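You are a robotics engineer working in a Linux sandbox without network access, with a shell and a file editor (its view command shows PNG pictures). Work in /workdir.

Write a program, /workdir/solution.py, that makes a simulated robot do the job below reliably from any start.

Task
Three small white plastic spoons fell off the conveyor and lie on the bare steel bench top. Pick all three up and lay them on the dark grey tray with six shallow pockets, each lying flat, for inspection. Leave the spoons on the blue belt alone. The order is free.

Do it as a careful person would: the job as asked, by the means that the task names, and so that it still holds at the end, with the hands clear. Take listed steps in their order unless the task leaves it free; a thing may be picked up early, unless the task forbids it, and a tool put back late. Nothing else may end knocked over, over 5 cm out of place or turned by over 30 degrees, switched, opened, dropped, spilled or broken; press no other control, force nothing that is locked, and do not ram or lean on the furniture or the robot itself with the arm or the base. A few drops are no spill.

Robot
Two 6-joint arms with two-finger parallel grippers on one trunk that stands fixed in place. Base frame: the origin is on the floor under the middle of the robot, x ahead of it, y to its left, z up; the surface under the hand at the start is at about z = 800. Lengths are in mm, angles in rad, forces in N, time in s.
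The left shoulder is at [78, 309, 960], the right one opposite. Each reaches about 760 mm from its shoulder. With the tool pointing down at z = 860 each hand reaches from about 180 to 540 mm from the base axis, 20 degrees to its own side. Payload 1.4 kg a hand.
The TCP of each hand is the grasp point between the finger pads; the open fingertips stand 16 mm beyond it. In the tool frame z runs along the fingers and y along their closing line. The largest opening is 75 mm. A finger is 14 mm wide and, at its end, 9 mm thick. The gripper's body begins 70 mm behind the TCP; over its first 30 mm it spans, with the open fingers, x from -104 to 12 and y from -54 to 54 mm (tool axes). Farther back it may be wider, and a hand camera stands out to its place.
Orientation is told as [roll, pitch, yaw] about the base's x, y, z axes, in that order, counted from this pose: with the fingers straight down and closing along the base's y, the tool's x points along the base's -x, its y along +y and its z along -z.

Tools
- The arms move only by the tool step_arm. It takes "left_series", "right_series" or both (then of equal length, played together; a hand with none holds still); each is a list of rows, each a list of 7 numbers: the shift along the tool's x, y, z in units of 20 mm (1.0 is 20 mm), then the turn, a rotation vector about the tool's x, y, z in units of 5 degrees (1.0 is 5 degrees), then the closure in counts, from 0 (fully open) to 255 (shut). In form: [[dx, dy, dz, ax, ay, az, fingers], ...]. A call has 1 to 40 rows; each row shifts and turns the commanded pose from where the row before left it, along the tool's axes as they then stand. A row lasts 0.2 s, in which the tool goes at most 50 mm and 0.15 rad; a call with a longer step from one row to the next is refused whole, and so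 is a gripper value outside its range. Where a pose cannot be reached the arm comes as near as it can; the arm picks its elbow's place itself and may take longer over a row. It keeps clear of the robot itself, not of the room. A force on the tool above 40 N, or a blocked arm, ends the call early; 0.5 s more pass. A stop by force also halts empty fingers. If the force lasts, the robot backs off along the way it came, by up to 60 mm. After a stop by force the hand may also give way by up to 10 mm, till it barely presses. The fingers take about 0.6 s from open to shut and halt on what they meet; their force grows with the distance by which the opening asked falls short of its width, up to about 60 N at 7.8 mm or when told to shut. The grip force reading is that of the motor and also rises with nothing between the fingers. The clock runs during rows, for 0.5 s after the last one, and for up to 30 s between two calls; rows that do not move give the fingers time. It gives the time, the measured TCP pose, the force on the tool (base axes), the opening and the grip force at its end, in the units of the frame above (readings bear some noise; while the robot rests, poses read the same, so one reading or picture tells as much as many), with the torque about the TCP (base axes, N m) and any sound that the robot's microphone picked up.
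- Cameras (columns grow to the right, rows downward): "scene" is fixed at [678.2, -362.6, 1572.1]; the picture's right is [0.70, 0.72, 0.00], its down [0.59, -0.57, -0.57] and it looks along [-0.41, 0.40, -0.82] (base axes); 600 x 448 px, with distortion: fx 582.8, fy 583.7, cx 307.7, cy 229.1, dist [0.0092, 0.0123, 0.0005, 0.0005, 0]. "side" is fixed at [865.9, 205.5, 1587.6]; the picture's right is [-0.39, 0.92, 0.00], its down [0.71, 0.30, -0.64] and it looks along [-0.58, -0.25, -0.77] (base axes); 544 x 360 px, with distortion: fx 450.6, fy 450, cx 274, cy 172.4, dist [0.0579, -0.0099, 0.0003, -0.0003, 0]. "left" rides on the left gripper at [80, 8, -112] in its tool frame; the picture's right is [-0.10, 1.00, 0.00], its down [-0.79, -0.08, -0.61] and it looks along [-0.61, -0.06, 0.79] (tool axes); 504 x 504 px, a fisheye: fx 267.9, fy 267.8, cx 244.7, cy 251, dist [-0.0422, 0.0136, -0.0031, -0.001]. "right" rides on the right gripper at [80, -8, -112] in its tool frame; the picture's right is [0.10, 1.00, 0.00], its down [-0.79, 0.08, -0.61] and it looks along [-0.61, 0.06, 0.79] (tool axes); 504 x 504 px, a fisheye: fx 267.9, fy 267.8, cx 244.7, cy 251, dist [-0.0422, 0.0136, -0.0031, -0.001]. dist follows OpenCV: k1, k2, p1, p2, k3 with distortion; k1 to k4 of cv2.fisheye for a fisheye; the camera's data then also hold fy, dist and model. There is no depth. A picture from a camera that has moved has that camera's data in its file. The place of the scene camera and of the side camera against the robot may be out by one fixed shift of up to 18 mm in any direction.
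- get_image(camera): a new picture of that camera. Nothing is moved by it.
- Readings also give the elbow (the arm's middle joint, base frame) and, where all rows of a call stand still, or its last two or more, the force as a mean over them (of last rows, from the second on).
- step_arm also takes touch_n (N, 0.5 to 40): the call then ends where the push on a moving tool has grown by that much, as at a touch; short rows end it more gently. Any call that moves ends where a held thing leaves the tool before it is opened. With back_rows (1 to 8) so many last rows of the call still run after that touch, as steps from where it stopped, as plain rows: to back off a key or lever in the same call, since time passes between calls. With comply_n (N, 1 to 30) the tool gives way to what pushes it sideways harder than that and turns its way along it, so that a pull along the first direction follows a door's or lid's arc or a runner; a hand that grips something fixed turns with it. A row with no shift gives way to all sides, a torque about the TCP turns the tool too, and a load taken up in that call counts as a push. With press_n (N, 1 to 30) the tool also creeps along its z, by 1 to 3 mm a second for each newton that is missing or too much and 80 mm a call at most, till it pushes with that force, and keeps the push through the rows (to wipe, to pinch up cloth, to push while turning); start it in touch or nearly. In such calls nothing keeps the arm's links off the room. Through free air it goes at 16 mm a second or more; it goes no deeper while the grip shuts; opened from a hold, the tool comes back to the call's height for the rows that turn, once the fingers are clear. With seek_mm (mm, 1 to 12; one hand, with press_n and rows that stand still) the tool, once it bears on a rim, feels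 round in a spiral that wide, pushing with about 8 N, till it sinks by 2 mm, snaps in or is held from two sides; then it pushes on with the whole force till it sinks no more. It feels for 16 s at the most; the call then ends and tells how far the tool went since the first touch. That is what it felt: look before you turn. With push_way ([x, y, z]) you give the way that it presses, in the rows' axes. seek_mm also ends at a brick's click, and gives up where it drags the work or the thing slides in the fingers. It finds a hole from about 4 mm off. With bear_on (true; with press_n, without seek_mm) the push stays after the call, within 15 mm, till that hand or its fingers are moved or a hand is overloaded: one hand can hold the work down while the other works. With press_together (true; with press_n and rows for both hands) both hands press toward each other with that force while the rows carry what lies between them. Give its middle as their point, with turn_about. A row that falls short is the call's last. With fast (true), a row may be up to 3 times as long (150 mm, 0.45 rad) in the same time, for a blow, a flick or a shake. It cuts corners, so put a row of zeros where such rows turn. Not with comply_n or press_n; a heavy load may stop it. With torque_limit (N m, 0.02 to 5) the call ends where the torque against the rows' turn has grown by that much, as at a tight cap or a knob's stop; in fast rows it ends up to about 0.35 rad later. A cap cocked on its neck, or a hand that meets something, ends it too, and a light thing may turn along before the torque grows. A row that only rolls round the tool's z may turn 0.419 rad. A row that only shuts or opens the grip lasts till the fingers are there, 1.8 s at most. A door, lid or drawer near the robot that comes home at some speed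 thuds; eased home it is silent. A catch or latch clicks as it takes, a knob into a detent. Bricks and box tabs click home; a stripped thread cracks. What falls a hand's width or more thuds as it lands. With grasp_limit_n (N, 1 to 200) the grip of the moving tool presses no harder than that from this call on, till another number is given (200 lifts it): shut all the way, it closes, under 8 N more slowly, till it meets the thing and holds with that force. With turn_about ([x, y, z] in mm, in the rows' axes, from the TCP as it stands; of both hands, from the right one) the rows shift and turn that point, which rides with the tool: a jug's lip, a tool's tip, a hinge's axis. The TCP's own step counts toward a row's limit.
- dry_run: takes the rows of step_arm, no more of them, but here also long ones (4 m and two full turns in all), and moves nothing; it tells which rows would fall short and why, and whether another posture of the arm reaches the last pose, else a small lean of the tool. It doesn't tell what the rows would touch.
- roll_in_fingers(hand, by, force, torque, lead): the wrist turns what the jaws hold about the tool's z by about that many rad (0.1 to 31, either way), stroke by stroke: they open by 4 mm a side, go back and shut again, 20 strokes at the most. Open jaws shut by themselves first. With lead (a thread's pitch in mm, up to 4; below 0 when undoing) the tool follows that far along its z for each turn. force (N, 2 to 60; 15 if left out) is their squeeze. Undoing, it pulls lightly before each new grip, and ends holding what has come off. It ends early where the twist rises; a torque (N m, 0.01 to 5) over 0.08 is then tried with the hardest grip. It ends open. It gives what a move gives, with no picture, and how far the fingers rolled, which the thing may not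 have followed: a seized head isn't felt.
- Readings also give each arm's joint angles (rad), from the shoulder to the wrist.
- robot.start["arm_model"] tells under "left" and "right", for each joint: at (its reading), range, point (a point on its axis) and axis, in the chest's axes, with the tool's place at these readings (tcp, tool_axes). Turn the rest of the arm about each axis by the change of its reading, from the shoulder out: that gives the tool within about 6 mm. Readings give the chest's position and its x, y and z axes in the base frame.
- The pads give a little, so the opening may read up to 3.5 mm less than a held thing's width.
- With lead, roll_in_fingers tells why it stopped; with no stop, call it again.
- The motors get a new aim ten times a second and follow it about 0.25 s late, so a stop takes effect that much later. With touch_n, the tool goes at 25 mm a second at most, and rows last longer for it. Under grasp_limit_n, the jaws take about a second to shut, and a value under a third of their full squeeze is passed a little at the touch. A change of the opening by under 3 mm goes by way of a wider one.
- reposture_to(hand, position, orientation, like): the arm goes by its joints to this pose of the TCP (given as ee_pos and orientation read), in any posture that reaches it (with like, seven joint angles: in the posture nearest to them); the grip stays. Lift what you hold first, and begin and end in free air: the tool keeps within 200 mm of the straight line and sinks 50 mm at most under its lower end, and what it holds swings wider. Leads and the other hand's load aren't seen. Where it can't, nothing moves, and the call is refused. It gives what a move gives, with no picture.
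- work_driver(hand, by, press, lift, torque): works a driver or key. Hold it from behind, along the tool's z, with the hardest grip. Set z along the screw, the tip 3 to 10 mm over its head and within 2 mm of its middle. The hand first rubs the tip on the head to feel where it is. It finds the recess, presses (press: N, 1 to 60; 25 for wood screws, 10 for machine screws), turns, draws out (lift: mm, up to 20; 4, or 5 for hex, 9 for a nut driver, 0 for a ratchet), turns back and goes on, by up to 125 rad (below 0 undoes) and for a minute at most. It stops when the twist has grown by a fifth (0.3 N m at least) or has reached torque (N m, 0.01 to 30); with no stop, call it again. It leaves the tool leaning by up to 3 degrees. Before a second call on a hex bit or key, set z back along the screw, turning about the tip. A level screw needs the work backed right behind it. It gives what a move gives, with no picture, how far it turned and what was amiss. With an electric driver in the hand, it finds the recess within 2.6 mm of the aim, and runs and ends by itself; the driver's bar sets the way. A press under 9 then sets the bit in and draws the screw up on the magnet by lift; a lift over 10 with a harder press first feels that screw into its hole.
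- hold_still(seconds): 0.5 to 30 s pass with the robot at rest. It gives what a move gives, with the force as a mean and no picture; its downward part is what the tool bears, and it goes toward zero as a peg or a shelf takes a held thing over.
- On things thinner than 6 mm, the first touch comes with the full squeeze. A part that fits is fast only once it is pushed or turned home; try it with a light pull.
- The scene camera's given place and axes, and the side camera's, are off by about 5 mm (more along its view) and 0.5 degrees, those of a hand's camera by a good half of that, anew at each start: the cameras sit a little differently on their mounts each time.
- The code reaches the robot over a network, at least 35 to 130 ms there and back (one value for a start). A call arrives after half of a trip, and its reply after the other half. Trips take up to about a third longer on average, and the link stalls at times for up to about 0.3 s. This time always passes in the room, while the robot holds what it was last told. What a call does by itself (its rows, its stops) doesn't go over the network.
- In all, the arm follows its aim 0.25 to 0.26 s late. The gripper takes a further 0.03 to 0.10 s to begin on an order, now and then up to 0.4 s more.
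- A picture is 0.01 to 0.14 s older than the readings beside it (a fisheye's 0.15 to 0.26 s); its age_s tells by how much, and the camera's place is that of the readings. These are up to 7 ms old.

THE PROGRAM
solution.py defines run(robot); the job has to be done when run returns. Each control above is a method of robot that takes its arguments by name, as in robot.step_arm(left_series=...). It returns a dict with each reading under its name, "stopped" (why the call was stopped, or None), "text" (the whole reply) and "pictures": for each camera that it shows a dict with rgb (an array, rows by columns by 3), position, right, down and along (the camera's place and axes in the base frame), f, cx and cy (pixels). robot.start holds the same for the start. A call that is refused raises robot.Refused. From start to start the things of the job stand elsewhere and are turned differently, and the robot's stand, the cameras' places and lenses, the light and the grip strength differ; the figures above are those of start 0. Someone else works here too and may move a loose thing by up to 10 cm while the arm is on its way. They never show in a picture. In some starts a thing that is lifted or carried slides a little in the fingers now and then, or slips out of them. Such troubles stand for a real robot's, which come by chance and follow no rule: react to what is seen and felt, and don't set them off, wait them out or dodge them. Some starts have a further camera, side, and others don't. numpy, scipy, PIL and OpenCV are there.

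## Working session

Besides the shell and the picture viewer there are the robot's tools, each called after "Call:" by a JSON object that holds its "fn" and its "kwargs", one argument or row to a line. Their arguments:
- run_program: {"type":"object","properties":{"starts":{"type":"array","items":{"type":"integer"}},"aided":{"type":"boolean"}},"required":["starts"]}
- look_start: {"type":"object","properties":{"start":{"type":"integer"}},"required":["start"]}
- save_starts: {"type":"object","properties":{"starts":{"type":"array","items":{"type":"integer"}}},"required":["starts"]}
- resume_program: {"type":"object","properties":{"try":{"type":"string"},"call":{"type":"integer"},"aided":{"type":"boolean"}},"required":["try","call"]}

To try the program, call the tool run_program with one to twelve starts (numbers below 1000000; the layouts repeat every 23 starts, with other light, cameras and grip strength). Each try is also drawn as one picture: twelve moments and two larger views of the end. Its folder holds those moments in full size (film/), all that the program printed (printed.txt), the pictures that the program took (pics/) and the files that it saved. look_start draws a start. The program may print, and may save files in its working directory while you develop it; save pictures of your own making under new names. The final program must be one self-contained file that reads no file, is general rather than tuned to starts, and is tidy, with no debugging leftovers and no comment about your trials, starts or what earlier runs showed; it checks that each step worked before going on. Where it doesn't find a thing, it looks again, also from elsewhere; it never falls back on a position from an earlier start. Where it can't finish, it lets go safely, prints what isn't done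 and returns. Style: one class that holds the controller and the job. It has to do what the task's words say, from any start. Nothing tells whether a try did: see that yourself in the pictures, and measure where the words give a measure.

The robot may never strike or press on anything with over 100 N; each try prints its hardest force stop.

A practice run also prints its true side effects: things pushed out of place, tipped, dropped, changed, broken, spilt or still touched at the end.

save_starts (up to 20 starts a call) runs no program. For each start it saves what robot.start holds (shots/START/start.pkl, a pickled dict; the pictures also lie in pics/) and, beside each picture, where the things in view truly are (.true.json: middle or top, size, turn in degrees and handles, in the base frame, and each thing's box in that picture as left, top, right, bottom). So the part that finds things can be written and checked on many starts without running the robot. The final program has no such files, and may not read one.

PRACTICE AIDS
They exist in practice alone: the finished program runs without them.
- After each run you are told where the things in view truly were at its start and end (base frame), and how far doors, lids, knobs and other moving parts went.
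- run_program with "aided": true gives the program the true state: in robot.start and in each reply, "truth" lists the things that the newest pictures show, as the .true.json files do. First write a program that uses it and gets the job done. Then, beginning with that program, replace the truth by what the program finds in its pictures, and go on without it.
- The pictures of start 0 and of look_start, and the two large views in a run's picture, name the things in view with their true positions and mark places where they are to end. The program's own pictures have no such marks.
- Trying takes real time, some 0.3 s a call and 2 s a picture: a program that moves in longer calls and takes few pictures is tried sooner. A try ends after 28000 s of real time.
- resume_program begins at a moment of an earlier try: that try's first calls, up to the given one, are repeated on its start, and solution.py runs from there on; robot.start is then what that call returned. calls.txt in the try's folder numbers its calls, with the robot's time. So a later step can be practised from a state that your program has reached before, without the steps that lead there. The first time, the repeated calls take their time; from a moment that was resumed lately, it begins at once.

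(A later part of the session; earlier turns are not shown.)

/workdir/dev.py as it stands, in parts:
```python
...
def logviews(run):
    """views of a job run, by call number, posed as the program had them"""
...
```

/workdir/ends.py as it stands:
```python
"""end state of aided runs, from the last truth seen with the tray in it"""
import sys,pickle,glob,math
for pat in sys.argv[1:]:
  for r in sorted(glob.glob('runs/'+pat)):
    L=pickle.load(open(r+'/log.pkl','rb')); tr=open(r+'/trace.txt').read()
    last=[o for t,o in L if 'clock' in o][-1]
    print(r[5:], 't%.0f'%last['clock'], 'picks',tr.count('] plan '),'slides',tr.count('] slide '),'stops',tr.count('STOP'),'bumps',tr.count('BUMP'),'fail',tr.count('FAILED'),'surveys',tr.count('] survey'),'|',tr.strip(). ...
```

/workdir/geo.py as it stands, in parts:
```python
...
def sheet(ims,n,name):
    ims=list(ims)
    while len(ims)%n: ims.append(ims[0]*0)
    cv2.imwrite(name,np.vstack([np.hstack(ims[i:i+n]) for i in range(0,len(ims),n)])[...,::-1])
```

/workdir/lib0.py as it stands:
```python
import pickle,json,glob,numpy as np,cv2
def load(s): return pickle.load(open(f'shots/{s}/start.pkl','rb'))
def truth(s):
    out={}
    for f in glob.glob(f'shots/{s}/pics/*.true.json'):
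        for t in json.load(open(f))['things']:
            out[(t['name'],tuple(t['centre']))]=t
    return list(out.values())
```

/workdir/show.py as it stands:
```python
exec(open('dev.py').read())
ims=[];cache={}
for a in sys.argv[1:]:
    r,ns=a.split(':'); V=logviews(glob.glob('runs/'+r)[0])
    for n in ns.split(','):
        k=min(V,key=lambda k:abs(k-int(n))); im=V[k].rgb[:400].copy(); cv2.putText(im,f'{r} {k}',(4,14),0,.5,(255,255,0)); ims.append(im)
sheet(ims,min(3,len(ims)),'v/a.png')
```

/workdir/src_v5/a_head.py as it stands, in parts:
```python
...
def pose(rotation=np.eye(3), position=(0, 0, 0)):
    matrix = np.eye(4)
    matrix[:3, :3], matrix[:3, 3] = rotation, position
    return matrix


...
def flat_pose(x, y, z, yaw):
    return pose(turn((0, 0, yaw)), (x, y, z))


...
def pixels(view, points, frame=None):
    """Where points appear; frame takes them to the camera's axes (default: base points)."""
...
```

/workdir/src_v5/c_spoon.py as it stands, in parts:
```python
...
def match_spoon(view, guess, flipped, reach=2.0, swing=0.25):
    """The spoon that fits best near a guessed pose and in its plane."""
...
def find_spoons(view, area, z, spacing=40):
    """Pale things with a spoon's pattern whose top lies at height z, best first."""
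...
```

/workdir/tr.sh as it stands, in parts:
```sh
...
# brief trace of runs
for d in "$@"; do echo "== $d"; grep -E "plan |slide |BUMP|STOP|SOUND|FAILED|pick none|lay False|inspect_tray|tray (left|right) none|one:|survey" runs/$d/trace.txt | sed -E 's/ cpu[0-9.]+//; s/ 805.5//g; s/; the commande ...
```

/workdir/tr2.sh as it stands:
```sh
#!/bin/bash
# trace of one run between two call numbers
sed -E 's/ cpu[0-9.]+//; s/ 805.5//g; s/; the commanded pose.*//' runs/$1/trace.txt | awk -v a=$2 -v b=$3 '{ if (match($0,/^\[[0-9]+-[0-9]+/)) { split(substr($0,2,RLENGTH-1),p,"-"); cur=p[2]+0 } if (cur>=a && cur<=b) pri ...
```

```bash
cd /workdir; python ends.py '034_*'; for s in 6; do echo == $s; grep -E 'DROPPED|plan|slide|pick|lay |PRESS|inspect|touch|SOUND|STOP|BUMP' runs/034_start$s/trace.txt | sed -E 's/ cpu[0-9.]+//; s/ 805.5//g' | cut -c1-170; done
```

```text
034_start10 t422 picks 5 slides 1 stops 2 bumps 0 fail 2 surveys 1 | Done: all three spoons lie flat in pockets of the tray.
034_start4 t552 picks 7 slides 4 stops 0 bumps 0 fail 0 surveys 1 | Done: all three spoons lie flat in pockets of the tray.
034_start6 t757 picks 2 slides 3 stops 0 bumps 0 fail 0 surveys 4 | Not done: the tray could not be checked.
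034_start7 t672 picks 10 slides 6 stops 0 bumps 0 fail 0 surveys 1 | Done: all three spoons lie flat in pockets of the tray.
034_start8 t765 picks 11 slides 8 stops 1 bumps 0 fail 0 surveys 1 | Not done: 2 of 3 spoons lie on the tray, 2 of them flat in a
034_start9 t508 picks 5 slides 4 stops 0 bumps 0 fail 0 surveys 1 | Done: all three spoons lie flat in pockets of the tray.
== 6
[38-41 t92] inspect_tray True laid  | (383.1 164.2 -175)0.69/0 (496.4 -84.6 -93)0.77/0 (419.2 -159.3 140)0.80/0
[41-41 t92] plan right (496.4 -84.6 -93) turned 180 lean 7 open 40 cost 1.43
[49-57 t120] touch_down h 0.6 [ 0.6 -1.3 -2.5] [-0.5  0.8 -0.1] deg F [-3.0, -1.7, -0.4]
[41-61 t125] pick [ 1.4  0.  12.5]
DROPPED at tray coords [ 18.86 -15.98]
[70-73 t147] inspect_tray True laid [3 4](31.4 -30.1 -0.5 120)ASKEW0.60 | (383.1 164.2 -175)0.69/0 (419.2 -159.3 140)0.80/0
[73-73 t147] slide_grip left heading -62 lean 0 clear 116
[83-89 t173] touch_down h 4.1 [-0.5 -0.7 -4.3] [ 1.9  1.8 -0.4] deg F [0.4, -0.3, 4.6]
[89-90 t176] drive PRESS True at (343.8 41.0 829.3 9) F [3.3, -3.4, 1.1]
[73-90 t176] slide left (335.3 36.0 815.2 -142) -> (346.3 43.9 817.2 -92)
[90-94 t181] inspect_tray True laid [3] | (383.1 164.2 -175)0.69/0 (419.2 -159.3 140)0.80/0
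[94-94 t181] plan right (419.2 -159.3 140) turned 180 lean 0 open 40 cost 0.17
[103-110 t210] touch_down h -0.6 [-0.4  1.   0.4] [-0.4  1.8  0.3] deg F [-1.9, 0.4, -1.0]
[94-114 t215] pick [ 1.1  0.  10.5]
DROPPED at tray coords [ 29.24 -50.92]
[123-126 t240] inspect_tray True laid [3] [3](32.1 -56.6 -0.5 99)ASKEW0.53 | (383.1 164.2 -175)0.69/0
[126-126 t240] slide_grip left heading -83 lean 0 clear 120
[137-143 t267] touch_down h 4.4 [ 0.1  0.3 -4.4] [0.9 0.9 0.2] deg F [-1.6, 2.9, 3.1]
[143-144 t271] drive PRESS True at (315.7 38.2 834.7 -5) F [5.0, -3.1, 4.7]
[144-145 t272] drive PRESS True at (302.2 41.2 834.4 -4) F [-2.4, 2.9, 4.3]
[145-146 t273] drive PRESS True at (300.5 43.6 834.4 -4) F [-0.4, 0.1, 4.6]
[126-146 t273] slide left (358.6 36.2 815.0 -176) -> (307.0 43.8 817.0 -92)
[146-151 t279] inspect_tray True laid [3](25.7 -32.5 -0.5 -176)ASKEW0.67 [3](30.6 -46.2 -0.5 164)ASKEW0.59 | (383.1 164.2 -175)0.69/0
[151-151 t279] slide_grip right heading 18 lean 0 clear 149
[162-170 t310] touch_down h -0.1 [-1.3  0.4 -0.1] [-1.2  0.9  0.3] deg F [-5.2, -5.5, 0.4]
[170-171 t312] drive PRESS True at (270.6 42.6 830.8 14) F [6.4, 3.5, 5.1]
[171-172 t314] drive PRESS True at (260.3 40.3 830.4 14) F [-0.1, -2.6, 4.8]
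[172-173 t315] drive PRESS True at (260.1 39.8 830.7 14) F [4.5, 3.7, 4.8]
[151-173 t315] slide right (291.3 33.9 814.6 -72) -> (258.4 29.8 816.6 -76)
   SOUND 174 ['heard: thud, thud, thud']
[173-188 t347] inspect_tray False laid [3](27.1 -32.9 3.5 -176)ASKEW0.67 [3](30.6 -46.2 -0.5 164)ASKEW0.59 | (383.1 164.2 -175)0.69/0
[225-238 t492] inspect_tray False laid [3](27.1 -32.9 3.5 -176)ASKEW0.67 [3](30.6 -46.2 -0.5 164)ASKEW0.59 | (381.7 162.9 -174)0.69/0
[278-292 t631] inspect_tray False laid [3](27.1 -32.9 3.5 -176)ASKEW0.67 [3](30.6 -46.2 -0.5 164)ASKEW0.59 | (381.7 162.9 -174)0.69/0 (641.1 -341.8 -85)0.34/0 (617.5 97.2
[323-337 t752] inspect_tray False laid [3](27.1 -32.9 3.5 -176)ASKEW0.67 [3](30.6 -46.2 -0.5 164)ASKEW0.59 | (380.0 160.3 -175)0.76/0 (641.1 -341.8 -85)0.34/0 (617.5 97.2
```

View /workdir/runs/034_start6/film.png

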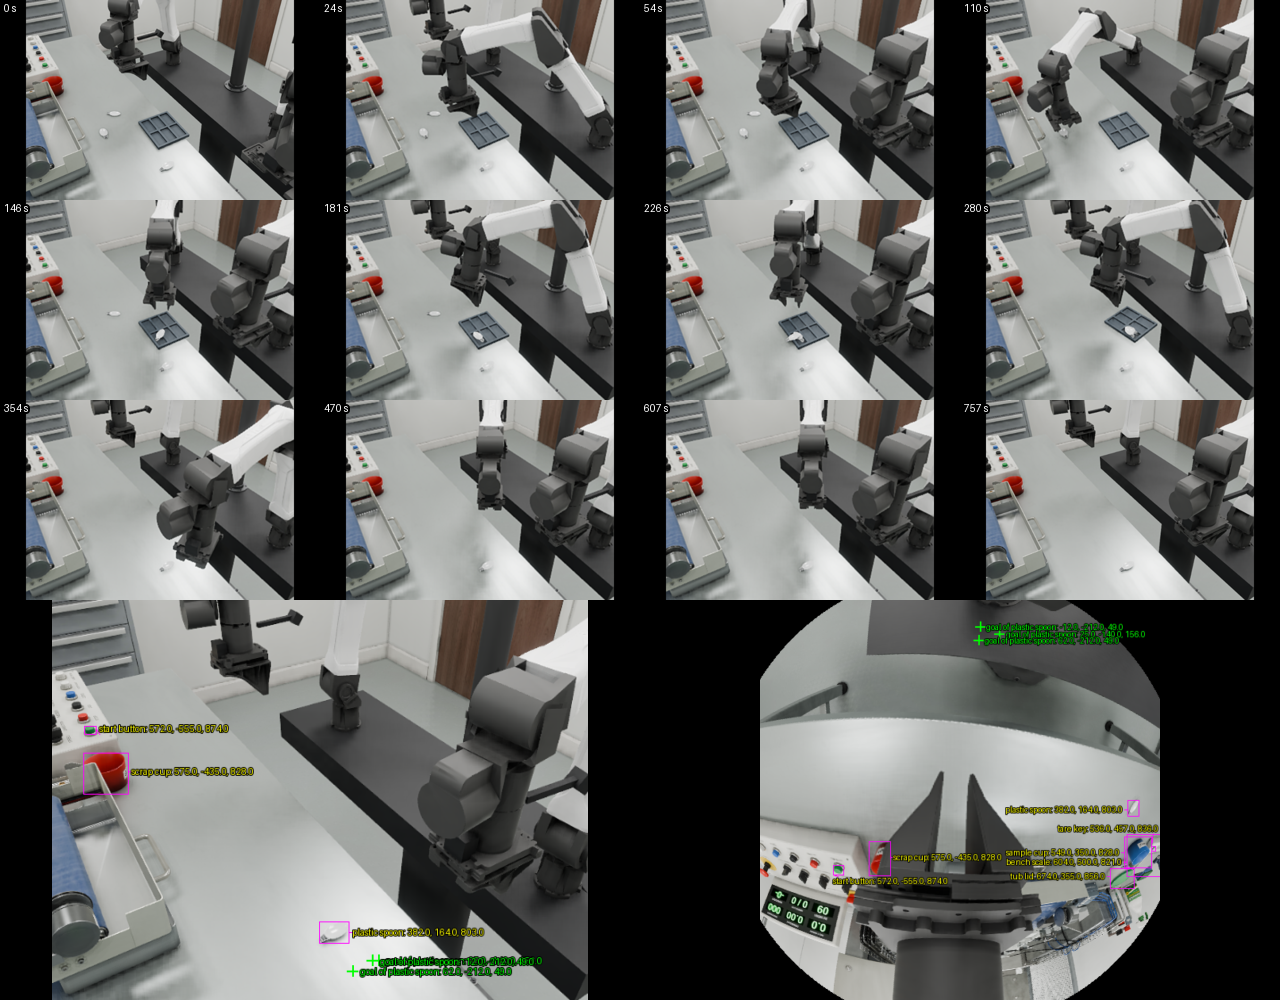

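```bash
cd /workdir; for s in 7 8; do echo == $s; grep -E 'DROPPED|plan|slide|pick|lay |inspect|SOUND|STOP|BUMP|measure_tray.*d23' runs/034_start$s/trace.txt | sed -E 's/ cpu[0-9.]+//; s/ 805.5//g; s/tilt.*//; s/\([0-9. -]+\)0.3[0-9]\/[0-9]F? ?//g' | cut -c1-150; done
```

```text
== 7
[41-44 t89] inspect_tray True laid  | (392.1 203.3 -4)0.82/0 (291.0 -70.3 -65)0.70/0 (491.5 -234.3 -108)0.76/0
[44-44 t89] plan left (392.1 203.3 -4) turned -0 lean 7 open 40 cost 0.56
[44-48 t103] pick none
[52-52 t109] plan right (291.0 -70.3 -65) turned 180 lean 0 open 40 cost 0.25
[52-71 t147] pick [ 2.1  0.  10.4]
DROPPED at tray coords [-66.18  62.14]
[80-83 t177] inspect_tray True laid  | (491.6 -234.9 -108)0.77/0 (454.7 -161.1 127)0.50/0F
[83-83 t177] plan right (491.6 -234.9 -108) turned 180 lean 0 open 40 cost 0.22
[83-99 t205] pick [ 0.8  0.  10.1]
DROPPED at tray coords [ 26.96 -40.03]
[108-112 t231] inspect_tray True laid [3](28.9 -38.4 -0.5 99)ASKEW0.60 | (455.2 -161.8 126)0.59/0F
[112-112 t231] slide_grip right heading -3 lean 7 clear 63
[112-126 t254] slide right (404.7 -21.1 815.0 -98) -> (405.0 -17.9 817.0 -12)
[126-131 t260] inspect_tray True laid [3](18.9 -47.1 -0.5 170)ASKEW0.62 | (455.2 -161.8 126)0.59/0F
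[131-131 t260] slide_grip right heading 71 lean 0 clear 95
[131-147 t283] slide right (405.9 -25.2 814.7 -17) -> (392.7 -31.7 816.7 -9)
[147-152 t289] inspect_tray True laid [3] | (455.2 -161.8 126)0.59/0F
[152-152 t289] plan right (455.2 -161.8 126) turned 180 lean 0 open 40 cost 0.20 STUB
[152-174 t327] pick [22.9  0.   9.2]
DROPPED at tray coords [ 29.66 -50.39]
[184-187 t352] inspect_tray True laid [3] | (377.3 3.8 147)0.51/0F
[187-187 t352] plan none
[191-191 t365] slide_grip left heading -34 lean 0 clear 71
[191-205 t398] slide left (374.3 -8.9 137) -> (399.3 33.9 146)
[210-213 t414] inspect_tray True laid [3] | (390.7 24.4 153)0.70/0F
[213-213 t414] plan none
[216-216 t424] slide_grip left heading -41 lean 0 clear 74
[216-219 t437] slide left (389.2 26.5 148) -> (411.5 31.8 154)
[223-227 t457] inspect_tray True laid [3] | (392.3 27.1 153)0.68/1F 
[227-227 t457] plan none
[231-231 t465] slide_grip left heading -42 lean 0 clear 74
[231-234 t474] slide left (387.6 27.4 150) -> (411.7 32.5 153)
[238-242 t489] inspect_tray True laid [3] | (392.4 27.4 153)0.66/2F
[242-242 t489] plan none
[245-245 t496] slide_grip left heading -42 lean 0 clear 74
[245-266 t525] slide left (389.4 25.3 154) -> (411.9 32.5 153)
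[271-274 t539] inspect_tray True laid [3] | (408.0 31.1 153)0.68/3F
[274-274 t539] plan left (408.0 31.1 153) turned 180 lean 7 open 40 cost 0.59 STUB
[274-295 t572] pick [25.5  0.   5.9]
[295-318 t596] lay True
[318-322 t601] inspect_tray True laid [3] [4]F | 
[325-325 t608] plan left (412.2 295.7 20) turned 0 lean 14 open 40 cost 0.79
[325-346 t641] pick [-4.9  0.   9.7]
[346-360 t659] lay True
[360-364 t664] inspect_tray True laid [3] [4]F [0] | 
== 8
[47-47 t100] measure_tray right q0.97 n273 d230 (264.7 66.2 811.7 76) 
[43-47 t100] inspect_tray True laid  | (407.9 83.1 -123)0.79/0 (462.3 -65.0 91)0.68/0 (327.7 -266.0 108)0.65/0
[47-47 t100] plan right (462.3 -65.0 91) turned -90 lean 30 open 66 cost 8.97 RELAY
   STOP 82 stopped in row 1 (right hand): the held thing left the tool; the commanded pose is now the measured one
[47-85 t148] pick none
[90-90 t154] plan left (407.9 83.1 -123) turned -0 lean 0 open 40 cost 0.37
[90-127 t206] pick [ 0.5  0.  11. ]
DROPPED at tray coords [70.66 40.62]
[140-140 t230] measure_tray left q0.95 n293 d232 (262.7 65.3 811.2 77) 
[136-140 t230] inspect_tray True laid  | (460.9 -62.5 807.5 88)0.82/1 (327.7 -266.0 108)0.65/0 (507.8 -54.7 -67)0.63/0 (258.1 167.1 -21)0.76/0
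[140-140 t230] plan left (258.1 167.1 -21) turned -90 lean 0 open 66 cost 6.68 RELAY
[140-158 t260] pick [ 1.9  0.  10.1]
[177-177 t293] measure_tray left q0.95 n291 d230 (262.2 64.8 811.6 76) 
[174-177 t293] inspect_tray True laid  | (460.9 -62.5 807.5 88)0.82/1 (327.7 -266.0 108)0.65/0 (507.8 -54.7 -67)0.63/0 (370.9 3.6 91)0.69/0
[177-177 t293] plan right (327.7 -266.0 108) turned 180 lean 0 open 40 cost 0.35
[177-197 t328] pick [ 1.3 -0.  10.9]
DROPPED at tray coords [57.92 19.18]
[209-209 t353] measure_tray right q0.96 n259 d230 (263.0 65.2 810.9 76) 
[206-209 t353] inspect_tray True laid [4](60.0 3.7 -0.5 30)ASKEW0.55 | (460.9 -62.5 807.5 88)0.82/1 (507.8 -54.7 -67)0.63/0 (370.9 3.6 91)0.69/0
[209-209 t353] slide_grip left heading 16 lean 0 clear 141
[209-234 t386] slide left (269.6 124.1 814.4 108) -> (273.0 105.2 816.4 76)
[238-238 t391] measure_tray left q0.95 n281 d231 (262.2 65.3 811.1 76) 
[234-238 t391] inspect_tray True laid [4] | (460.9 -62.5 807.5 88)0.82/1 (507.8 -54.7 -67)0.63/0 (370.9 3.6 91)0.69/0
[238-238 t391] plan left (370.9 3.6 91) turned 180 lean 0 open 40 cost 0.13
[238-257 t420] pick [ 2.5  0.  10.4]
DROPPED at tray coords [61.54 10.06]
[270-270 t450] measure_tray left q0.94 n273 d234 (262.3 64.8 811.0 76) 
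[267-270 t450] inspect_tray True laid [4] [4 5](61.3 14.4 -0.5 155)ASKEW0.55 | (460.9 -62.5 807.5 88)0.82/1 (507.8 -54.7 -67)0.63/0 
[270-270 t450] slide_grip left heading -38 lean 0 clear 141
[270-285 t474] slide left (262.3 124.3 814.5 -123) -> (231.9 104.2 816.5 -104)
[290-290 t480] measure_tray left q0.93 n269 d232 (250.2 51.7 811.3 79) 
[285-290 t480] inspect_tray True laid [5](42.0 33.0 -0.5 -176)ASKEW0.88 [4] | (460.9 -62.5 807.5 88)0.82/1 (507.8 -54.7 -67)0.63/0 
[290-290 t480] slide_grip left heading -7 lean 0 clear 168
[290-306 t503] slide left (225.6 100.3 814.8 -103) -> (218.2 89.9 816.8 -101)
[311-311 t508] measure_tray left q0.94 n277 d230 (250.9 51.8 811.4 79) 
[306-311 t508] inspect_tray True laid [5] [4] | (460.9 -62.5 807.5 88)0.82/1 (507.8 -54.7 -67)0.63/0 
[311-311 t508] plan right (460.9 -62.5 807.5 88) turned -0 lean 0 open 40 cost 2.82
[311-315 t519] pick none
[319-319 t526] plan none
[322-322 t536] slide_grip none
[322-322 t536] slide right (508.0 -52.7 -66) -> (435.6 -33.3 -66)
[328-328 t556] measure_tray right q0.97 n258 d232 (250.6 52.3 811.1 79) 
[325-328 t556] inspect_tray True laid [5] [4] | (505.4 -50.3 -67)0.71/1 (535.9 -171.9 -91)0.40/0F 
[328-328 t556] plan none
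[333-333 t565] slide_grip none
[333-333 t565] slide right (508.6 -52.1 -66) -> (436.2 -32.7 -66)
[339-339 t584] measure_tray right q0.97 n261 d230 (250.8 52.4 811.3 79) 
[336-339 t584] inspect_tray True laid [5] [4] | (505.8 -50.6 -67)0.71/2 
[339-339 t584] plan none
[344-344 t594] slide_grip none
[344-344 t594] slide right (508.6 -52.6 -66) -> (436.2 -33.2 -66)
[350-350 t614] measure_tray right q0.97 n258 d233 (250.4 52.5 811.0 79) 
[347-350 t614] inspect_tray True laid [5] [4] | (505.3 -50.8 -67)0.69/3 
[350-350 t614] plan none
[354-354 t622] slide_grip none
[354-354 t622] slide right (507.5 -52.7 -66) -> (435.1 -33.3 -66)
[361-361 t646] measure_tray right q0.97 n262 d233 (250.7 52.2 811.3 79) 
[357-361 t646] inspect_tray True laid [5] [4] | (505.1 -50.2 -67)0.75/4 
[361-361 t646] plan none
[364-364 t656] slide_grip none
[364-364 t656] slide right (507.1 -52.7 -66) -> (434.6 -33.3 -66)
[371-371 t681] measure_tray right q0.97 n259 d230 (250.8 52.2 811.0 79) 
[367-371 t681] inspect_tray True laid [5] [4] | (505.5 -50.4 -67)0.79/5 
```

```bash
cd /workdir; for r in runs/*_start8 runs/*_start31 runs/*_start54; do echo == $r; [ -f $r/trace.txt ] && grep -E '\] plan|survey |\] pick|STOP|BUMP' $r/trace.txt | sed -E 's/ cpu[0-9.]+//; s/ 805.5//g' | cut -c1-150 | head -12; done 2>&1 | head -90; ./tr2.sh 034_start8 47 90
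```

```text
== runs/008_start8
[0-40 t51] survey (406.8 85.1 -124)0.78/0 (462.0 -65.1 91)0.65/0 (327.7 -266.1 108)0.73/0 (467.0 -111.3 -83)0.28/0 (179.6 -6.5 173)0.31/0
[43-43 t70] plan left (406.8 85.1 -124) turned -0 lean 0 open 40 cost 0.38
[43-56 t91] pick none
[63-63 t100] plan right (327.7 -266.1 108) turned 180 lean 0 open 40 cost 0.20
[63-84 t131] pick [ 1.6 -0.  10.2]
[178-178 t222] plan right (461.8 -64.3 91) turned -0 lean 0 open 40 cost 0.18
[178-201 t252] pick [3.3 0.  9.6]
[300-300 t348] plan right (368.1 -80.4 4) turned -0 lean 0 open 40 cost 0.19
[300-319 t376] pick [ 0.9 -0.  11.7]
[334-334 t394] plan left (373.5 -2.2 177) turned 180 lean 0 open 40 cost 0.17
[334-350 t419] pick none
[354-354 t424] plan left (407.3 82.4 -124) turned 0 lean 0 open 40 cost 0.40
== runs/009_start8
[0-39 t52] survey (407.4 85.5 -124)0.79/0 (581.6 396.6 136)0.31/0 (463.2 -64.9 92)0.62/0 (180.5 -6.3 173)0.36/0 (328.3 -266.0 108)0.72/0
[42-42 t67] plan left (407.4 85.5 -124) turned -0 lean 0 open 40 cost 0.38
[42-60 t93] pick [ 2.4  0.  10.2]
[75-75 t109] plan right (328.3 -266.0 108) turned 180 lean 0 open 40 cost 0.20
[75-79 t119] pick none
[83-83 t125] plan right (296.1 -205.4 114) turned 180 lean 0 open 40 cost 0.25
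[83-103 t148] pick [-0.7 -0.  10.2]
[198-198 t238] plan right (462.1 -63.9 90) turned -0 lean 0 open 40 cost 0.33
[198-220 t265] pick [-2.6 -0.  10.8]
[236-236 t282] plan left (376.8 0.3 -179) turned 180 lean 0 open 40 cost 0.19
[236-268 t318] pick [ 1.1  0.  10.6]
== runs/034_start8
[0-43 t67] survey [ 540. -128.] (407.9 83.1 -123)0.79/0 (582.7 398.3 132)0.31/0 (462.3 -65.0 91)0.68/0 (180.1 -6.1 170)0.35/0 (327.7 -266.0 108)0.65/0
[47-47 t100] plan right (462.3 -65.0 91) turned -90 lean 30 open 66 cost 8.97 RELAY
   STOP 82 stopped in row 1 (right hand): the held thing left the tool; the commanded pose is now the measured one
[47-85 t148] pick none
[90-90 t154] plan left (407.9 83.1 -123) turned -0 lean 0 open 40 cost 0.37
[90-127 t206] pick [ 0.5  0.  11. ]
[140-140 t230] plan left (258.1 167.1 -21) turned -90 lean 0 open 66 cost 6.68 RELAY
[140-158 t260] pick [ 1.9  0.  10.1]
[177-177 t293] plan right (327.7 -266.0 108) turned 180 lean 0 open 40 cost 0.35
[177-197 t328] pick [ 1.3 -0.  10.9]
[238-238 t391] plan left (370.9 3.6 91) turned 180 lean 0 open 40 cost 0.13
[238-257 t420] pick [ 2.5  0.  10.4]
== runs/016_start31
[0-42 t56] survey (407.6 85.6 -124)0.68/0 (328.5 -265.2 108)0.72/0 (462.9 -65.0 90)0.70/0 (180.7 -6.4 159)0.37/0
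[45-45 t88] plan left (407.6 85.6 -124) turned 0 lean 0 open 40 cost 0.37
[45-62 t118] pick [ 0.4  0.  10.8]
[75-75 t136] plan right (328.5 -265.2 108) turned 180 lean 0 open 40 cost 0.21
[75-83 t153] pick none
[87-87 t159] plan right (428.1 -244.3 78) turned -0 lean 0 open 40 cost 0.22
[87-108 t190] pick [ 1.  -0.  10.4]
   STOP 110 stopped in row 14 (right hand): the held thing left the tool; the commanded pose is now the measured one
[151-151 t246] plan right (462.2 -63.5 90) turned 0 lean 0 open 40 cost 0.17
[151-171 t274] pick [ 4.5 -0.  12.8]
[205-205 t326] plan right (329.0 -264.0 108) turned 180 lean 0 open 40 cost 0.21
[205-208 t337] pick none
== runs/022_start54
[0-39 t54] survey (407.4 83.6 -124)0.74/0 (461.4 -64.4 91)0.71/0 (179.4 -6.1 171)0.34/0 (328.3 -265.4 108)0.71/0
[42-42 t87] plan left (407.4 83.6 -124) turned 0 lean 0 open 40 cost 0.38
[42-60 t114] pick [ 1.9  0.  10. ]
[73-73 t130] plan right (328.3 -265.4 108) turned 180 lean 0 open 40 cost 0.21
[73-93 t157] pick [ 0.8 -0.  10.2]
   STOP 95 stopped in row 5 (right hand): the held thing left the tool; the commanded pose is now the measured one
[107-107 t176] plan right (317.8 -243.7 117) turned 180 lean 0 open 40 cost 0.19
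[107-126 t202] pick [ 1.6 -0.  10.3]
   STOP 128 stopped in row 7 (right hand): the held thing left the tool; the commanded pose is now the measured one
[140-140 t222] plan right (461.4 -64.4 91) turned -0 lean 0 open 40 cost 0.17
[140-160 t247] pick [ 0.2  0.  10.7]
[178-178 t268] plan right (296.9 -154.9 169) turned 180 lean 0 open 40 cost 0.06
[47-47 t100] measure_tray right q0.97 n273 d230 (264.7 66.2 811.7 76) tilt [ 0.4 -0.1]
[43-47 t100] inspect_tray True laid  | (407.9 83.1 -123)0.79/0 (582.7 398.3 132)0.31/0 (462.3 -65.0 91)0.68/0 (180.1 -6.1 170)0.35/0 (327.7 -266.0 108
[47-47 t100] plan right (462.3 -65.0 91) turned -90 lean 30 open 66 cost 8.97 RELAY
[47-48 t110] set_fingers right 66 -> 66.0 f 0.1 at (268.0 82.4 930.1 62)
[51-54 t122] settle [ 0.2 -0.7 -1.3] [-0.3  0.3  0. ] deg F [3.3, 1.6, 0.0]
     match 0.77 (464.0 -60.6 90) moved (2.7 0.1 0.0 1)
[56-63 t128] touch_down h 1.8 [ 0.3 -0.4 -2. ] [-2.2  2.8 -0.3] deg F [0.1, 0.4, -0.8]
     match 0.55 (460.1 -60.1 807.3 90) moved (0.5 3.9 0.0 1)
[65-67 t132] settle [ 0.7  0.1 -1.1] [-0.1  0.  -0. ] deg F [2.9, 1.1, -1.2]
     match 0.72 (461.1 -60.7 807.3 89) moved (-0.5 -1.0 0.0 -1)
[69-79 t141] touch_down h 0.1 [ 0.1  1.  -0.3] [-2.7  3.5 -0.3] deg F [0.0, 2.4, 0.1]
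     match 0.53 (460.9 -62.5 807.5 88) moved (-1.8 0.2 0.0 -1)
   STOP 82 stopped in row 1 (right hand): the held thing left the tool
[81-84 t147] set_fingers right 0 -> 0.1 f 37.5 at (459.0 -65.1 821.7 -1)
[84-85 t148] set_fingers right 66 -> 65.9 f 0.0 at (458.9 -65.0 821.7 -1)
[47-85 t148] pick none
[90-90 t154] plan left (407.9 83.1 -123) turned -0 lean 0 open 40 cost 0.37
```

```bash
cd /workdir; cat t40.py; cat t55.py; cat dev.py; ls shots | wc -l
```

```text
import sys
exec(open('dev.py').read()); exec(open('src/d_job.py').read())
def world(n):
    T=truth(n)
    c=[x for x in T if x['name']=='catch tray']
    if c: cx,cy=c[0]['centre'][:2]
    else:
        s=[x for x in T if x['name']=='scrap cup']; cx,cy=(s[0]['centre'][0]+79,s[0]['centre'][1]+314) if s else (704,-171)
    tr=[x for x in T if x['name']=='sample tray'][0]
    sp=[flat_pose(*x['centre'][:2],805.5,math.radians(x['yaw']))@flat_pose(5,0,0,0) for x in T if x['name']=='plastic spoon' and x['centre'][2]<810]
    return cx-55,cy,flat_pose(*tr['centre'][:2],811,math.radians(tr['yaw'])),sp
def clear(tool,wall,cy):
    h=np.vstack([FINGER_POINTS+(0,20,0),BODY_POINTS]); B=apply(tool,np.vstack([h,h*(1,-1,1)])); return np.maximum(np.maximum(wall-B[:,0],B[:,2]-935),abs(B[:,1]-cy)-200).min()
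def sim(n,off=(0,0),verbose=True):
    wall,cy,tray,sp=world(n); sh=pose(position=(*off,0))
    j=SpoonJob(SimpleNamespace(start=load(n))); j.tray=sh@tray; j.conveyor=CONVEYOR_BLOCKS+(wall+off[0]-2,cy+off[1],0,0)
    j.loose=[SimpleNamespace(pose=sh@p,score=.6,tries=0,flipped=False) for p in sp]
    out=[]
    for k in range(6):
        if not j.loose: break
        g=j.plan(j.loose)
        if not g: out.append('NONE'); break
        c=clear(inverse(sh)@tool_for(g,0),wall,cy)
        t='%s(%.0f,%.0f) L%.0f T%.0f c%.1f cl%.0f'%(g.hand[0],*g.spoon.pose[:2,3],math.degrees(g.lean),math.degrees(heading(g.offset)),g.cost,c)
        j.forget(g.spoon)
        if g.relay:
            p=j.free_spot(g); t+=' RELAY(%.0f,%.0f)'%tuple(p[:2,3]); j.loose.append(SimpleNamespace(pose=p@inverse(g.offset),score=.6,tries=0,flipped=False))
        else:
            s,i,tu=j.best_pocket(g.hand,g.lean); j.laid.append(SimpleNamespace(pockets=[i],seated=True))
            t+=' >%d cl%.0f'%(i,clear(inverse(sh)@tool_over(j.pocket(i)@flat_pose(0,0,0,tu),g.lean),wall,cy))
        out.append(t)
    print(n,'|',' | '.join(out),flush=True)
if __name__=='__main__':
    off=tuple(map(float,sys.argv[1:3])) or (0,0)
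    for n in range(23): sim(n,off)
exec(open('t40.py').read().split("def clear(")[0])
from multiprocessing import Pool
def one(n):
    global SLIDE_STANCES
    rng=np.random.default_rng(n); wall,cy,tray,sp=world(n); out=[]
    j=SpoonJob(SimpleNamespace(start=load(n))); j.tray=tray; j.conveyor=CONVEYOR_BLOCKS+(wall-2,cy,0,0)
    pockets={(h,l):j.best_pocket(h,l)[0] for h in HANDS for l in LEANS}
    for p in sp:
        k=0
        while k<12:
            a=rng.uniform(0,7); q=pose(position=rng.uniform(50,100)*np.array([math.cos(a),math.sin(a),0]))@p@flat_pose(0,0,0,rng.uniform(-.5,.5))
            O=apply(q,SPOON_OUTLINE)
            if clearance(j.conveyor,O)<10 or min(j.off_tray(pose(position=o)) for o in O)<5: continue
            k+=1
            if q[0,3]<400: out.append((n,'grip',0,0,0)); continue
            s=SimpleNamespace(pose=q,score=.6,tries=0,flipped=False); j.loose=[s]
            g=j.grips(s,pockets); kind='grip' if g and g[0].cost<6 else None
            if not kind:
                goal=pose(position=(-50,0,0))@q; kind='none'
                for name,leans,tilts in (('slide33',(0,14,25,33),(0,)),('slide37',(37,),(0,)),('tilt',(0,14,25,33),(25,-25))):
                    SLIDE_STANCES=np.radians(list(itertools.product(leans,tilts,range(0,360,15))))
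                    if j.slide_grip(s,goal,False): kind=name; break
            out.append((n,kind,round(q[0,3]-wall),round(q[1,3]-cy),round(math.hypot(q[0,3]-78,309-abs(q[1,3])))))
    return out
if __name__=='__main__':
    with Pool(2) as P: R=sum(P.map(one,range(23)),[])
    from collections import Counter
    print(Counter(r[1] for r in R))
    for kind in ('slide33','slide37','tilt','none'): print(kind,[(r[0],*r[2:]) for r in R if r[1]==kind])
import glob,pickle,time,sys,os
exec(''.join(open(f).read() for f in sorted(glob.glob('src/[a-c]_*.py'))))
from scipy.optimize import least_squares
from geo import shots,sheet
from lib0 import load,truth
def toolpose(read,h): return pose(Rotation.from_euler('xyz',read[h+'_orientation']).as_matrix()@TOOL_DOWN,read[h+'_ee_pos'])
def startshots(n):
    d=load(n); d['truth']=truth(n)
    return [dict(tag='start',cam=c,pic=p,read=d,truth=d['truth'],start=d,run=f'shots/{n}') for c,p in d['pictures'].items()]
def viewof(s,margin=6):
    v=make_view(s['pic'])
    if s['cam'] in HANDS: hide_gripper(v,inverse(v.pose)@toolpose(s['read'],s['cam']),s['read'][s['cam']+'_grip_width'])
    return v
def calibrated(run):
    """shots of a run with hand cameras corrected through the joint model, in the true frame"""
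    S=shots(run); F=pickle.load(open('fits.pkl','rb')); out=[]
    for h in HANDS:
        O=[f for f in F if f['run']==run and f['cam']==h and f['q']>.88 and f['n']>150]
        ch=arm_chain(S[0]['start'],h); tr=[t for t in S[0]['start']['truth'] if t['name']=='sample tray'][0]
        T0=flat_pose(*tr['centre'][:2],811,math.radians(tr['yaw']))
        def cor(x,read,P):
            q=np.array(read[h+'_joint angles'])[ch.used]
            return nudge([*x[6:9],0,0,0])@forward(ch,q+x[:6])[0]@inverse(forward(ch,q)[0])@P
        def errs(x):
            o_=[]
            for o in O:
                W=cor(x,o['read'],o['pose'])@o['frame']
                if W[:3,0]@T0[:3,0]<0: W=W@flat_pose(0,0,0,math.pi)
                o_.append(np.r_[W[:3,3]-T0[:3,3],np.degrees(turn_vector(W[:3,:3]@T0[:3,:3].T))]/[1,1,1,.3,.3,.4])
            return np.ravel(o_)
        sp=np.r_[.015,.02,.02,.05,.04,.05,5,5,5]
        x=least_squares(lambda x:np.r_[errs(x),x/sp],np.zeros(9),x_scale=sp,loss='soft_l1',f_scale=1.5).x if O else np.zeros(9)
        for s in S:
            if s['cam']==h:
                s['view']=viewof(s); s['view'].pose=cor(x,s['read'],s['view'].pose)
    for s in S:
        if 'view' not in s: s['view']=viewof(s)
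    return S
def patch(v,P,z,size=(70,44),res=.25,img=None):
    a,b=np.meshgrid(np.arange(-size[0]/2,size[0]/2,res),np.arange(-size[1]/2,size[1]/2,res))
    X=apply(P,np.stack([a,b,a*0],-1)); X[...,2]=z
    uv=pixels(v,X).astype(np.float32); return cv2.remap(v.grey if img is None else img,uv,None,cv2.INTER_CUBIC)
def logviews(run):
    """views of a job run, by call number, posed as the program had them"""
    L=pickle.load(open(run+'/log.pkl','rb')); out={}; last=L[0][1]
    for i,(t,o) in enumerate(L):
        if 'left_ee_pos' in o: last=o
        if t=='view':
            g=L[i-1][1]; p=g['pictures'][o['hand']]; v=make_view(p); v.rgb=p['rgb']
            hide_gripper(v,inverse(o['mount'])@inverse(v.pose)@toolpose(last,o['hand']),last[o['hand']+'_grip_width'])
            v.given=v.pose; v.pose=o['pose']; v.hand=o['hand']; v.tooltrue=o['tool']; v.tray0=o['tray']; v.truth=g.get('truth'); v.read=last; v.n=o['n']; v.run=run
            out[o['n']]=v
    return out
def remount(V):
    """true tool pose in the camera's axes per hand, from the finger outline"""
    out={}
    for h in HANDS:
        F=[]
        for k,v in V.items():
            if v.hand==h and v.read[h+'_grip_width']>35 and len(F)<6:
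                T=inverse(v.given)@toolpose(v.read,h); f=fit_fingers(v,T,v.read[h+'_grip_width'])
                if f is not None: F.append(f)
        if F: out[h]=pose(F[0][:3,:3],np.median([f[:3,3] for f in F],0))
    return out
23
```

```bash
cd /workdir; grep -n -A16 'def strain' src_v4/d_job.py; grep -n 'CONVEYOR\|CLEARANCE' src_v4/a_head.py; ./tr2.sh 034_start8 47 48 >/dev/null; python show.py 034_start8:50,56,65,322 034_start7:191,216
```

```text
332:    def strain(self, hand, place, lean):
333-        """How awkward it is for a hand to work at a place with this lean; infinite if it cannot."""
334-        for height in (0, LOOK_HEIGHT):
335-            joints, reached = self.joints_for(hand, tool_over(place, lean, height))
336-            if not reached:
337-                return math.inf
338-        things = map(self.pocket, range(len(POCKETS))) if self.on_tray(place) else [place]
339-        conveyor = max(CONVEYOR_X, max(thing[0, 3] for thing in things) + CONVEYOR_GAP) - 8 * min(self.bumps, 4)
340-        risk = overhang(tool_over(place, lean), conveyor)
341-        folded = max(joints[ELBOW] - 2.5, 0)
342-        across_chest = max(joints[SWING] + joints[SHOULDER] - 1.95, 0)
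343-        return 2 * folded + 6 * across_chest + 0.15 * joints[WRIST_ROLL] ** 2 + 0.1 * risk
344-
345-    def best_pocket(self, hand, lean):
346-        """The easiest free pocket for a hand, as (strain, pocket, turn of the hand against the tray)."""
347-        options = []
348-        for index, turned in itertools.product(self.free_pockets(), (0, math.pi)):
22:CONVEYOR_X = 525.0         # the conveyor's end may stand this near,
23:CONVEYOR_GAP = 72.0        # but no nearer than this behind a thing on the bench;
24:CONVEYOR_Z = 955.0         # over this height the hand is clear of it
223:    return max(np.minimum(x - conveyor_x, CONVEYOR_Z - z).max(), 0.0)
```

View /workdir/v/a.png

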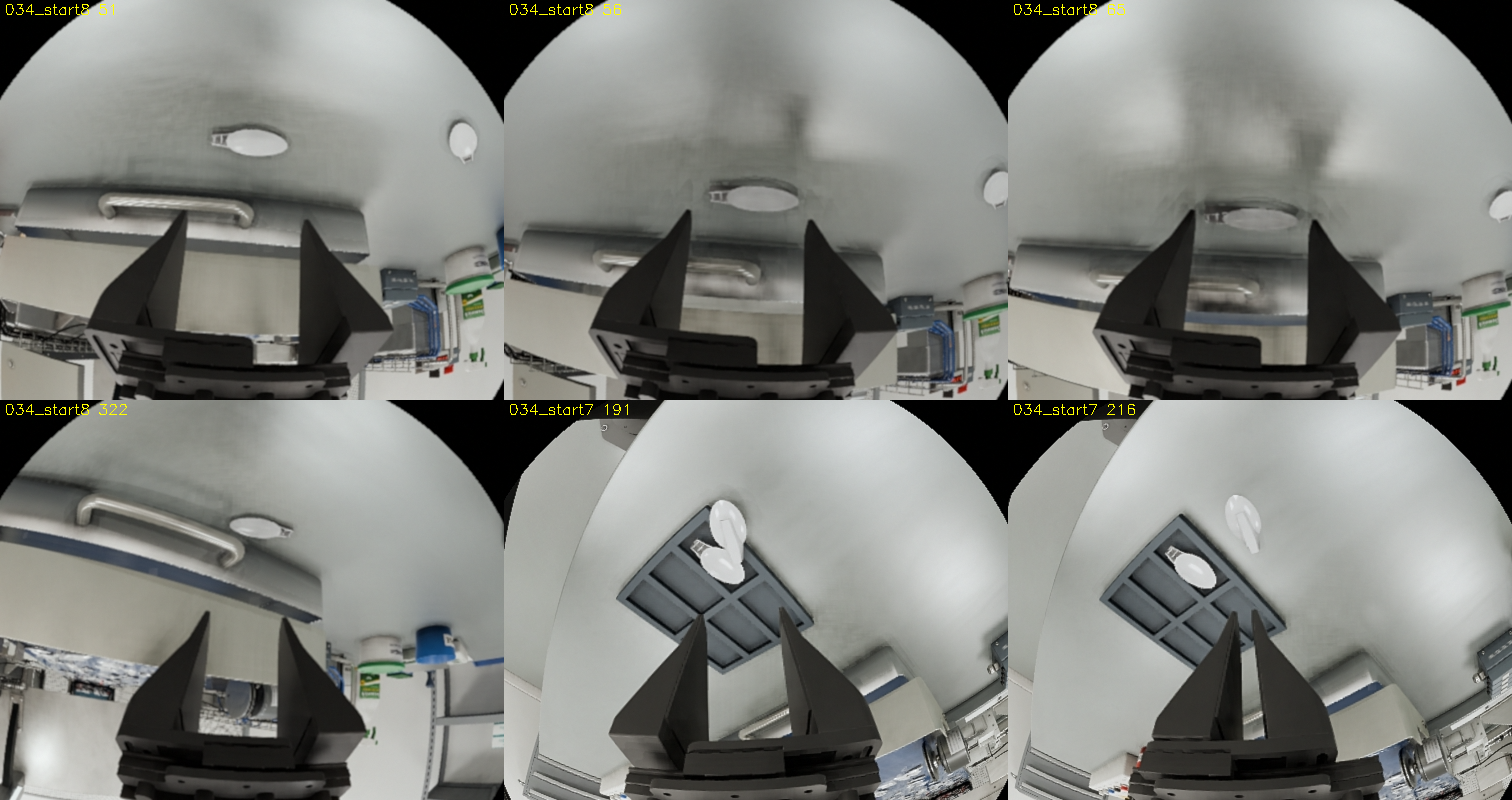

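```bash
cd /workdir; cat > t56.py <<'E'
exec(open('dev.py').read())
V=logviews('runs/034_start8')
tr=[t for t in V[51].truth if t['name'] in('catch tray','plastic spoon')]; print(tr)
# true frame = program frame + (8,-1)
ims=[]
for k in (51,56,322,47,325,90):
    k=min(V,key=lambda n:abs(n-k)); v=V[k]; im=cv2.resize(v.rgb,None,fx=2,fy=2,interpolation=cv2.INTER_CUBIC)
    def line(P,c):
        P=np.vstack([np.linspace(a,b,12) for a,b in zip(P,P[1:])])-(8,-1,0)
        uv=(pixels(v,P)+.5)*2-.5
        cv2.polylines(im,[np.round(uv*4).astype(np.int32)],False,c,1,cv2.LINE_AA,2)
    x,w,z=[float(a) for a in sys.argv[1:4]]
    line(np.array([(549,-121-w,z),(x,-121-w,z),(x,-121+w,z),(549,-121+w,z)]),(255,0,0))
    line(np.array([(549,-121-185,800),(549,-121+185,800),(549,-121+185,850),(549,-121-185,850),(549,-121-185,800)]),(0,200,0))
    c=pixels(v,np.array([520.,-121,830]))*2; c=np.clip(c,(300,150),(708,858)).astype(int)
    ims.append(im[c[1]-150:c[1]+150,c[0]-300:c[0]+300])
sheet(ims,2,'v/a.png')
E
python t56.py 512 50 830; ./tr2.sh 034_start7 213 223;  X=zzz ./tr2.sh 034_start7 216 219
```

```text
[{'name': 'plastic spoon', 'centre': [414.0, 90.0, 803.0], 'size': [52.0, 26.0, 6.0], 'yaw': -123.0, 'tilt': 0, 'foot_top_z': [800.0, 806.0]}, {'name': 'plastic spoon', 'centre': [470.0, -67.0, 803.0], 'size': [52.0, 26.0, 6.0], 'yaw': 92.0, 'tilt': 0, 'foot_top_z': [800.0, 806.0]}, {'name': 'plastic spoon', 'centre': [341.0, -268.0, 803.0], 'size': [52.0, 26.0, 6.0], 'yaw': 109.0, 'tilt': 0, 'foot_top_z': [800.0, 806.0]}, {'name': 'catch tray', 'centre': [604.0, -121.0, 825.0], 'size': [370.0, 201.0, 50.0], 'yaw': -90.0, 'tilt': 0, 'foot_top_z': [800.0, 850.0], 'handles': [[512.0, -121.0, 834.0]]}, {'name': 'plastic spoon', 'centre': [717.0, -109.0, 903.0], 'size': [52.0, 26.0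, 6.0], 'yaw': -125.0, 'tilt': 180, 'foot_top_z': [900.0, 906.0]}, {'name': 'plastic spoon', 'centre': [761.0, -171.0, 907.0], 'size': [52.0, 26.0, 6.0], 'yaw': 76.0, 'tilt': 172, 'foot_top_z': [900.0, 914.0]}, {'name': 'plastic spoon', 'centre': [767.0, -196.0, 904.0], 'size': [52.0, 26.0, 6.0], 'yaw': 1.0, 'tilt': 9, 'foot_top_z': [898.0, 909.0]}, {'name': 'plastic spoon', 'centre': [808.0, -114.0, 903.0], 'size': [52.0, 26.0, 6.0], 'yaw': -62.0, 'tilt': 180, 'foot_top_z': [900.0, 906.0]}, {'name': 'plastic spoon', 'centre': [771.0, -236.0, 903.0], 'size': [52.0, 26.0, 6.0], 'yaw': 115.0, 'tilt': 0, 'foot_top_z': [900.0, 906.0]}, {'name': 'plastic spoon', 'centre': [820.0, -226.0, 903.0], 'size': [52.0, 26.0, 6.0], 'yaw': -40.0, 'tilt': 0, 'foot_top_z': [900.0, 906.0]}]
[213-213 t414] measure_tray left q1.00 n251 d224 (415.9 -74.7 811.3 172) tilt [0.  0.2]
[210-213 t414] inspect_tray True laid [3] | (513.7 419.7 -55)0.30/0 (412.8 294.4 23)0.34/0 (233.6 -136.5 133)0.31/0F (390.7 24.4 153)0.70/0F
[213-213 t414] plan none
[216-216 t424] slide_grip left heading -41 lean 0 clear 74
[216-219 t437] slide left (389.2 26.5 148) -> (411.5 31.8 154)
[216-216 t424] note_spoons (513.7 419.7 -55)0.30/0 (412.8 294.4 23)0.34/0 (233.6 -136.5 133)0.31/0F (392.2 26.6 154)0.66/1F
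[216-216 t424] slide_grip left heading -41 lean 0 clear 74
[219-219 t437] note_spoons (513.7 419.7 -55)0.30/0 (412.8 294.4 23)0.34/0 (233.6 -136.5 133)0.31/0F (389.2 26.5 148)0.30/1
[216-219 t437] slide left (389.2 26.5 148) -> (411.5 31.8 154)
```

View /workdir/v/a.png

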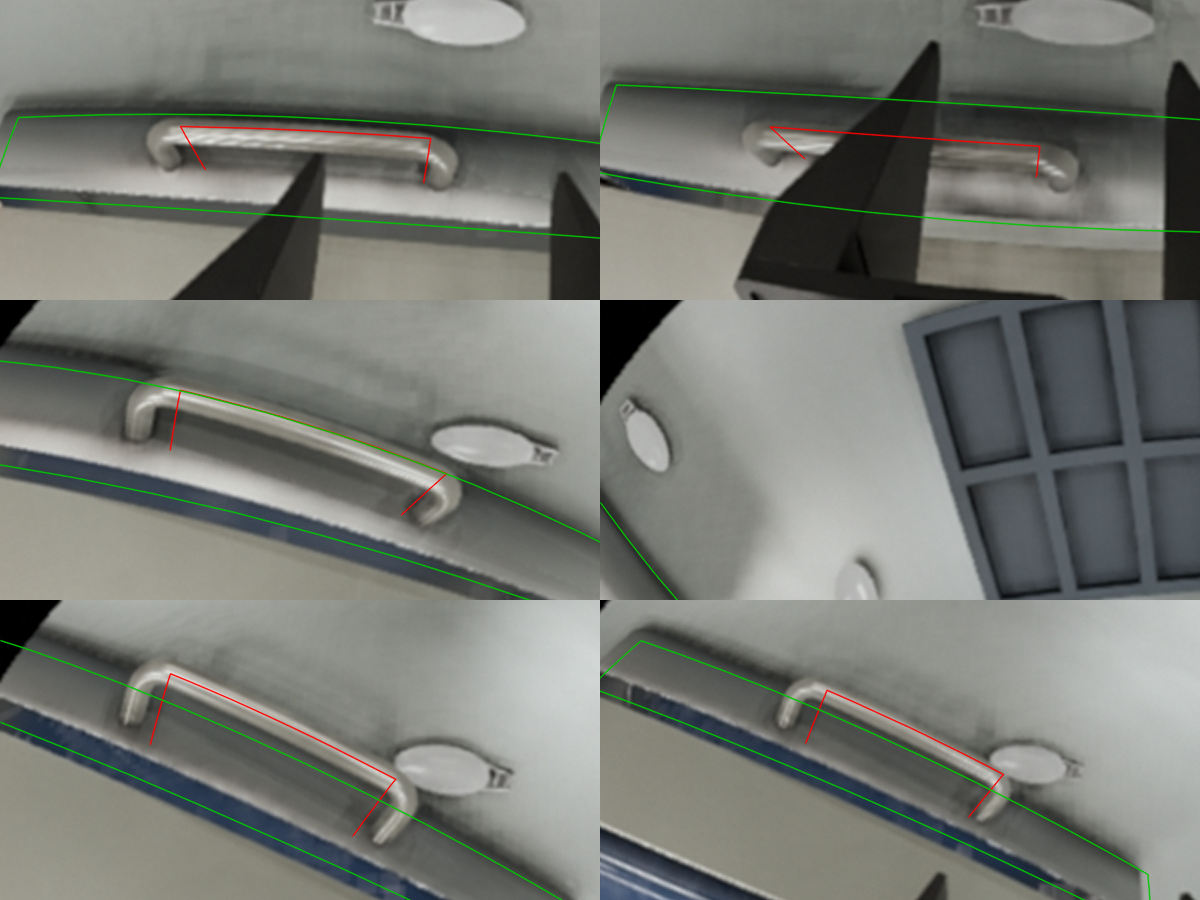

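```bash
cd /workdir; cat > t57.py <<'E'
exec(open('dev.py').read())
V=logviews('runs/034_start7'); print(sorted(V))
ims=[]
for k in (216,219,234,248,251):
    k=min(V,key=lambda n:abs(n-k)); v=V[k]
    P=flat_pose(392.2,26.6,805.5,math.radians(154))
    print(k,[(round(s.score,2),s.flipped,s.pose[:2,3].round(0)) for s in find_spoons(v,[(342,442),(-24,76)],805.5)], [round(match_spoon(v,P,f,6,.25).score,2) for f in (False,True)])
    c=np.clip(pixels(v,P[:3,3]),100,400).astype(int)
    ims.append(cv2.resize(v.rgb[c[1]-100:c[1]+100,c[0]-100:c[0]+100],None,fx=2,fy=2,interpolation=cv2.INTER_CUBIC))
sheet(ims,3,'v/a.png')
E
python t57.py
```

```text
[5, 8, 11, 15, 18, 21, 26, 29, 32, 35, 38, 41, 44, 48, 52, 56, 61, 69, 80, 83, 86, 90, 97, 108, 112, 117, 131, 137, 152, 156, 161, 171, 184, 187, 191, 198, 210, 213, 216, 219, 223, 227, 231, 234, 238, 242, 245, 248, 252, 256, 271, 274, 279, 283, 292, 300, 309, 317, 322, 325, 328, 332, 344, 351, 359, 364]
216 [(0.66, False, array([393., -35.])), (0.65, True, array([392.,  27.]))] [0.36, 0.66]
219 [(0.68, False, array([390., -39.])), (0.53, True, array([389.,  26.]))] [0.3, 0.54]
234 [(0.63, False, array([390., -39.])), (0.37, False, array([388.,  27.]))] [0.37, 0.54]
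248 [(0.67, False, array([390., -38.])), (0.35, False, array([389.,  28.]))] [0.35, 0.54]
252 [] [0.3, 0.41]
```

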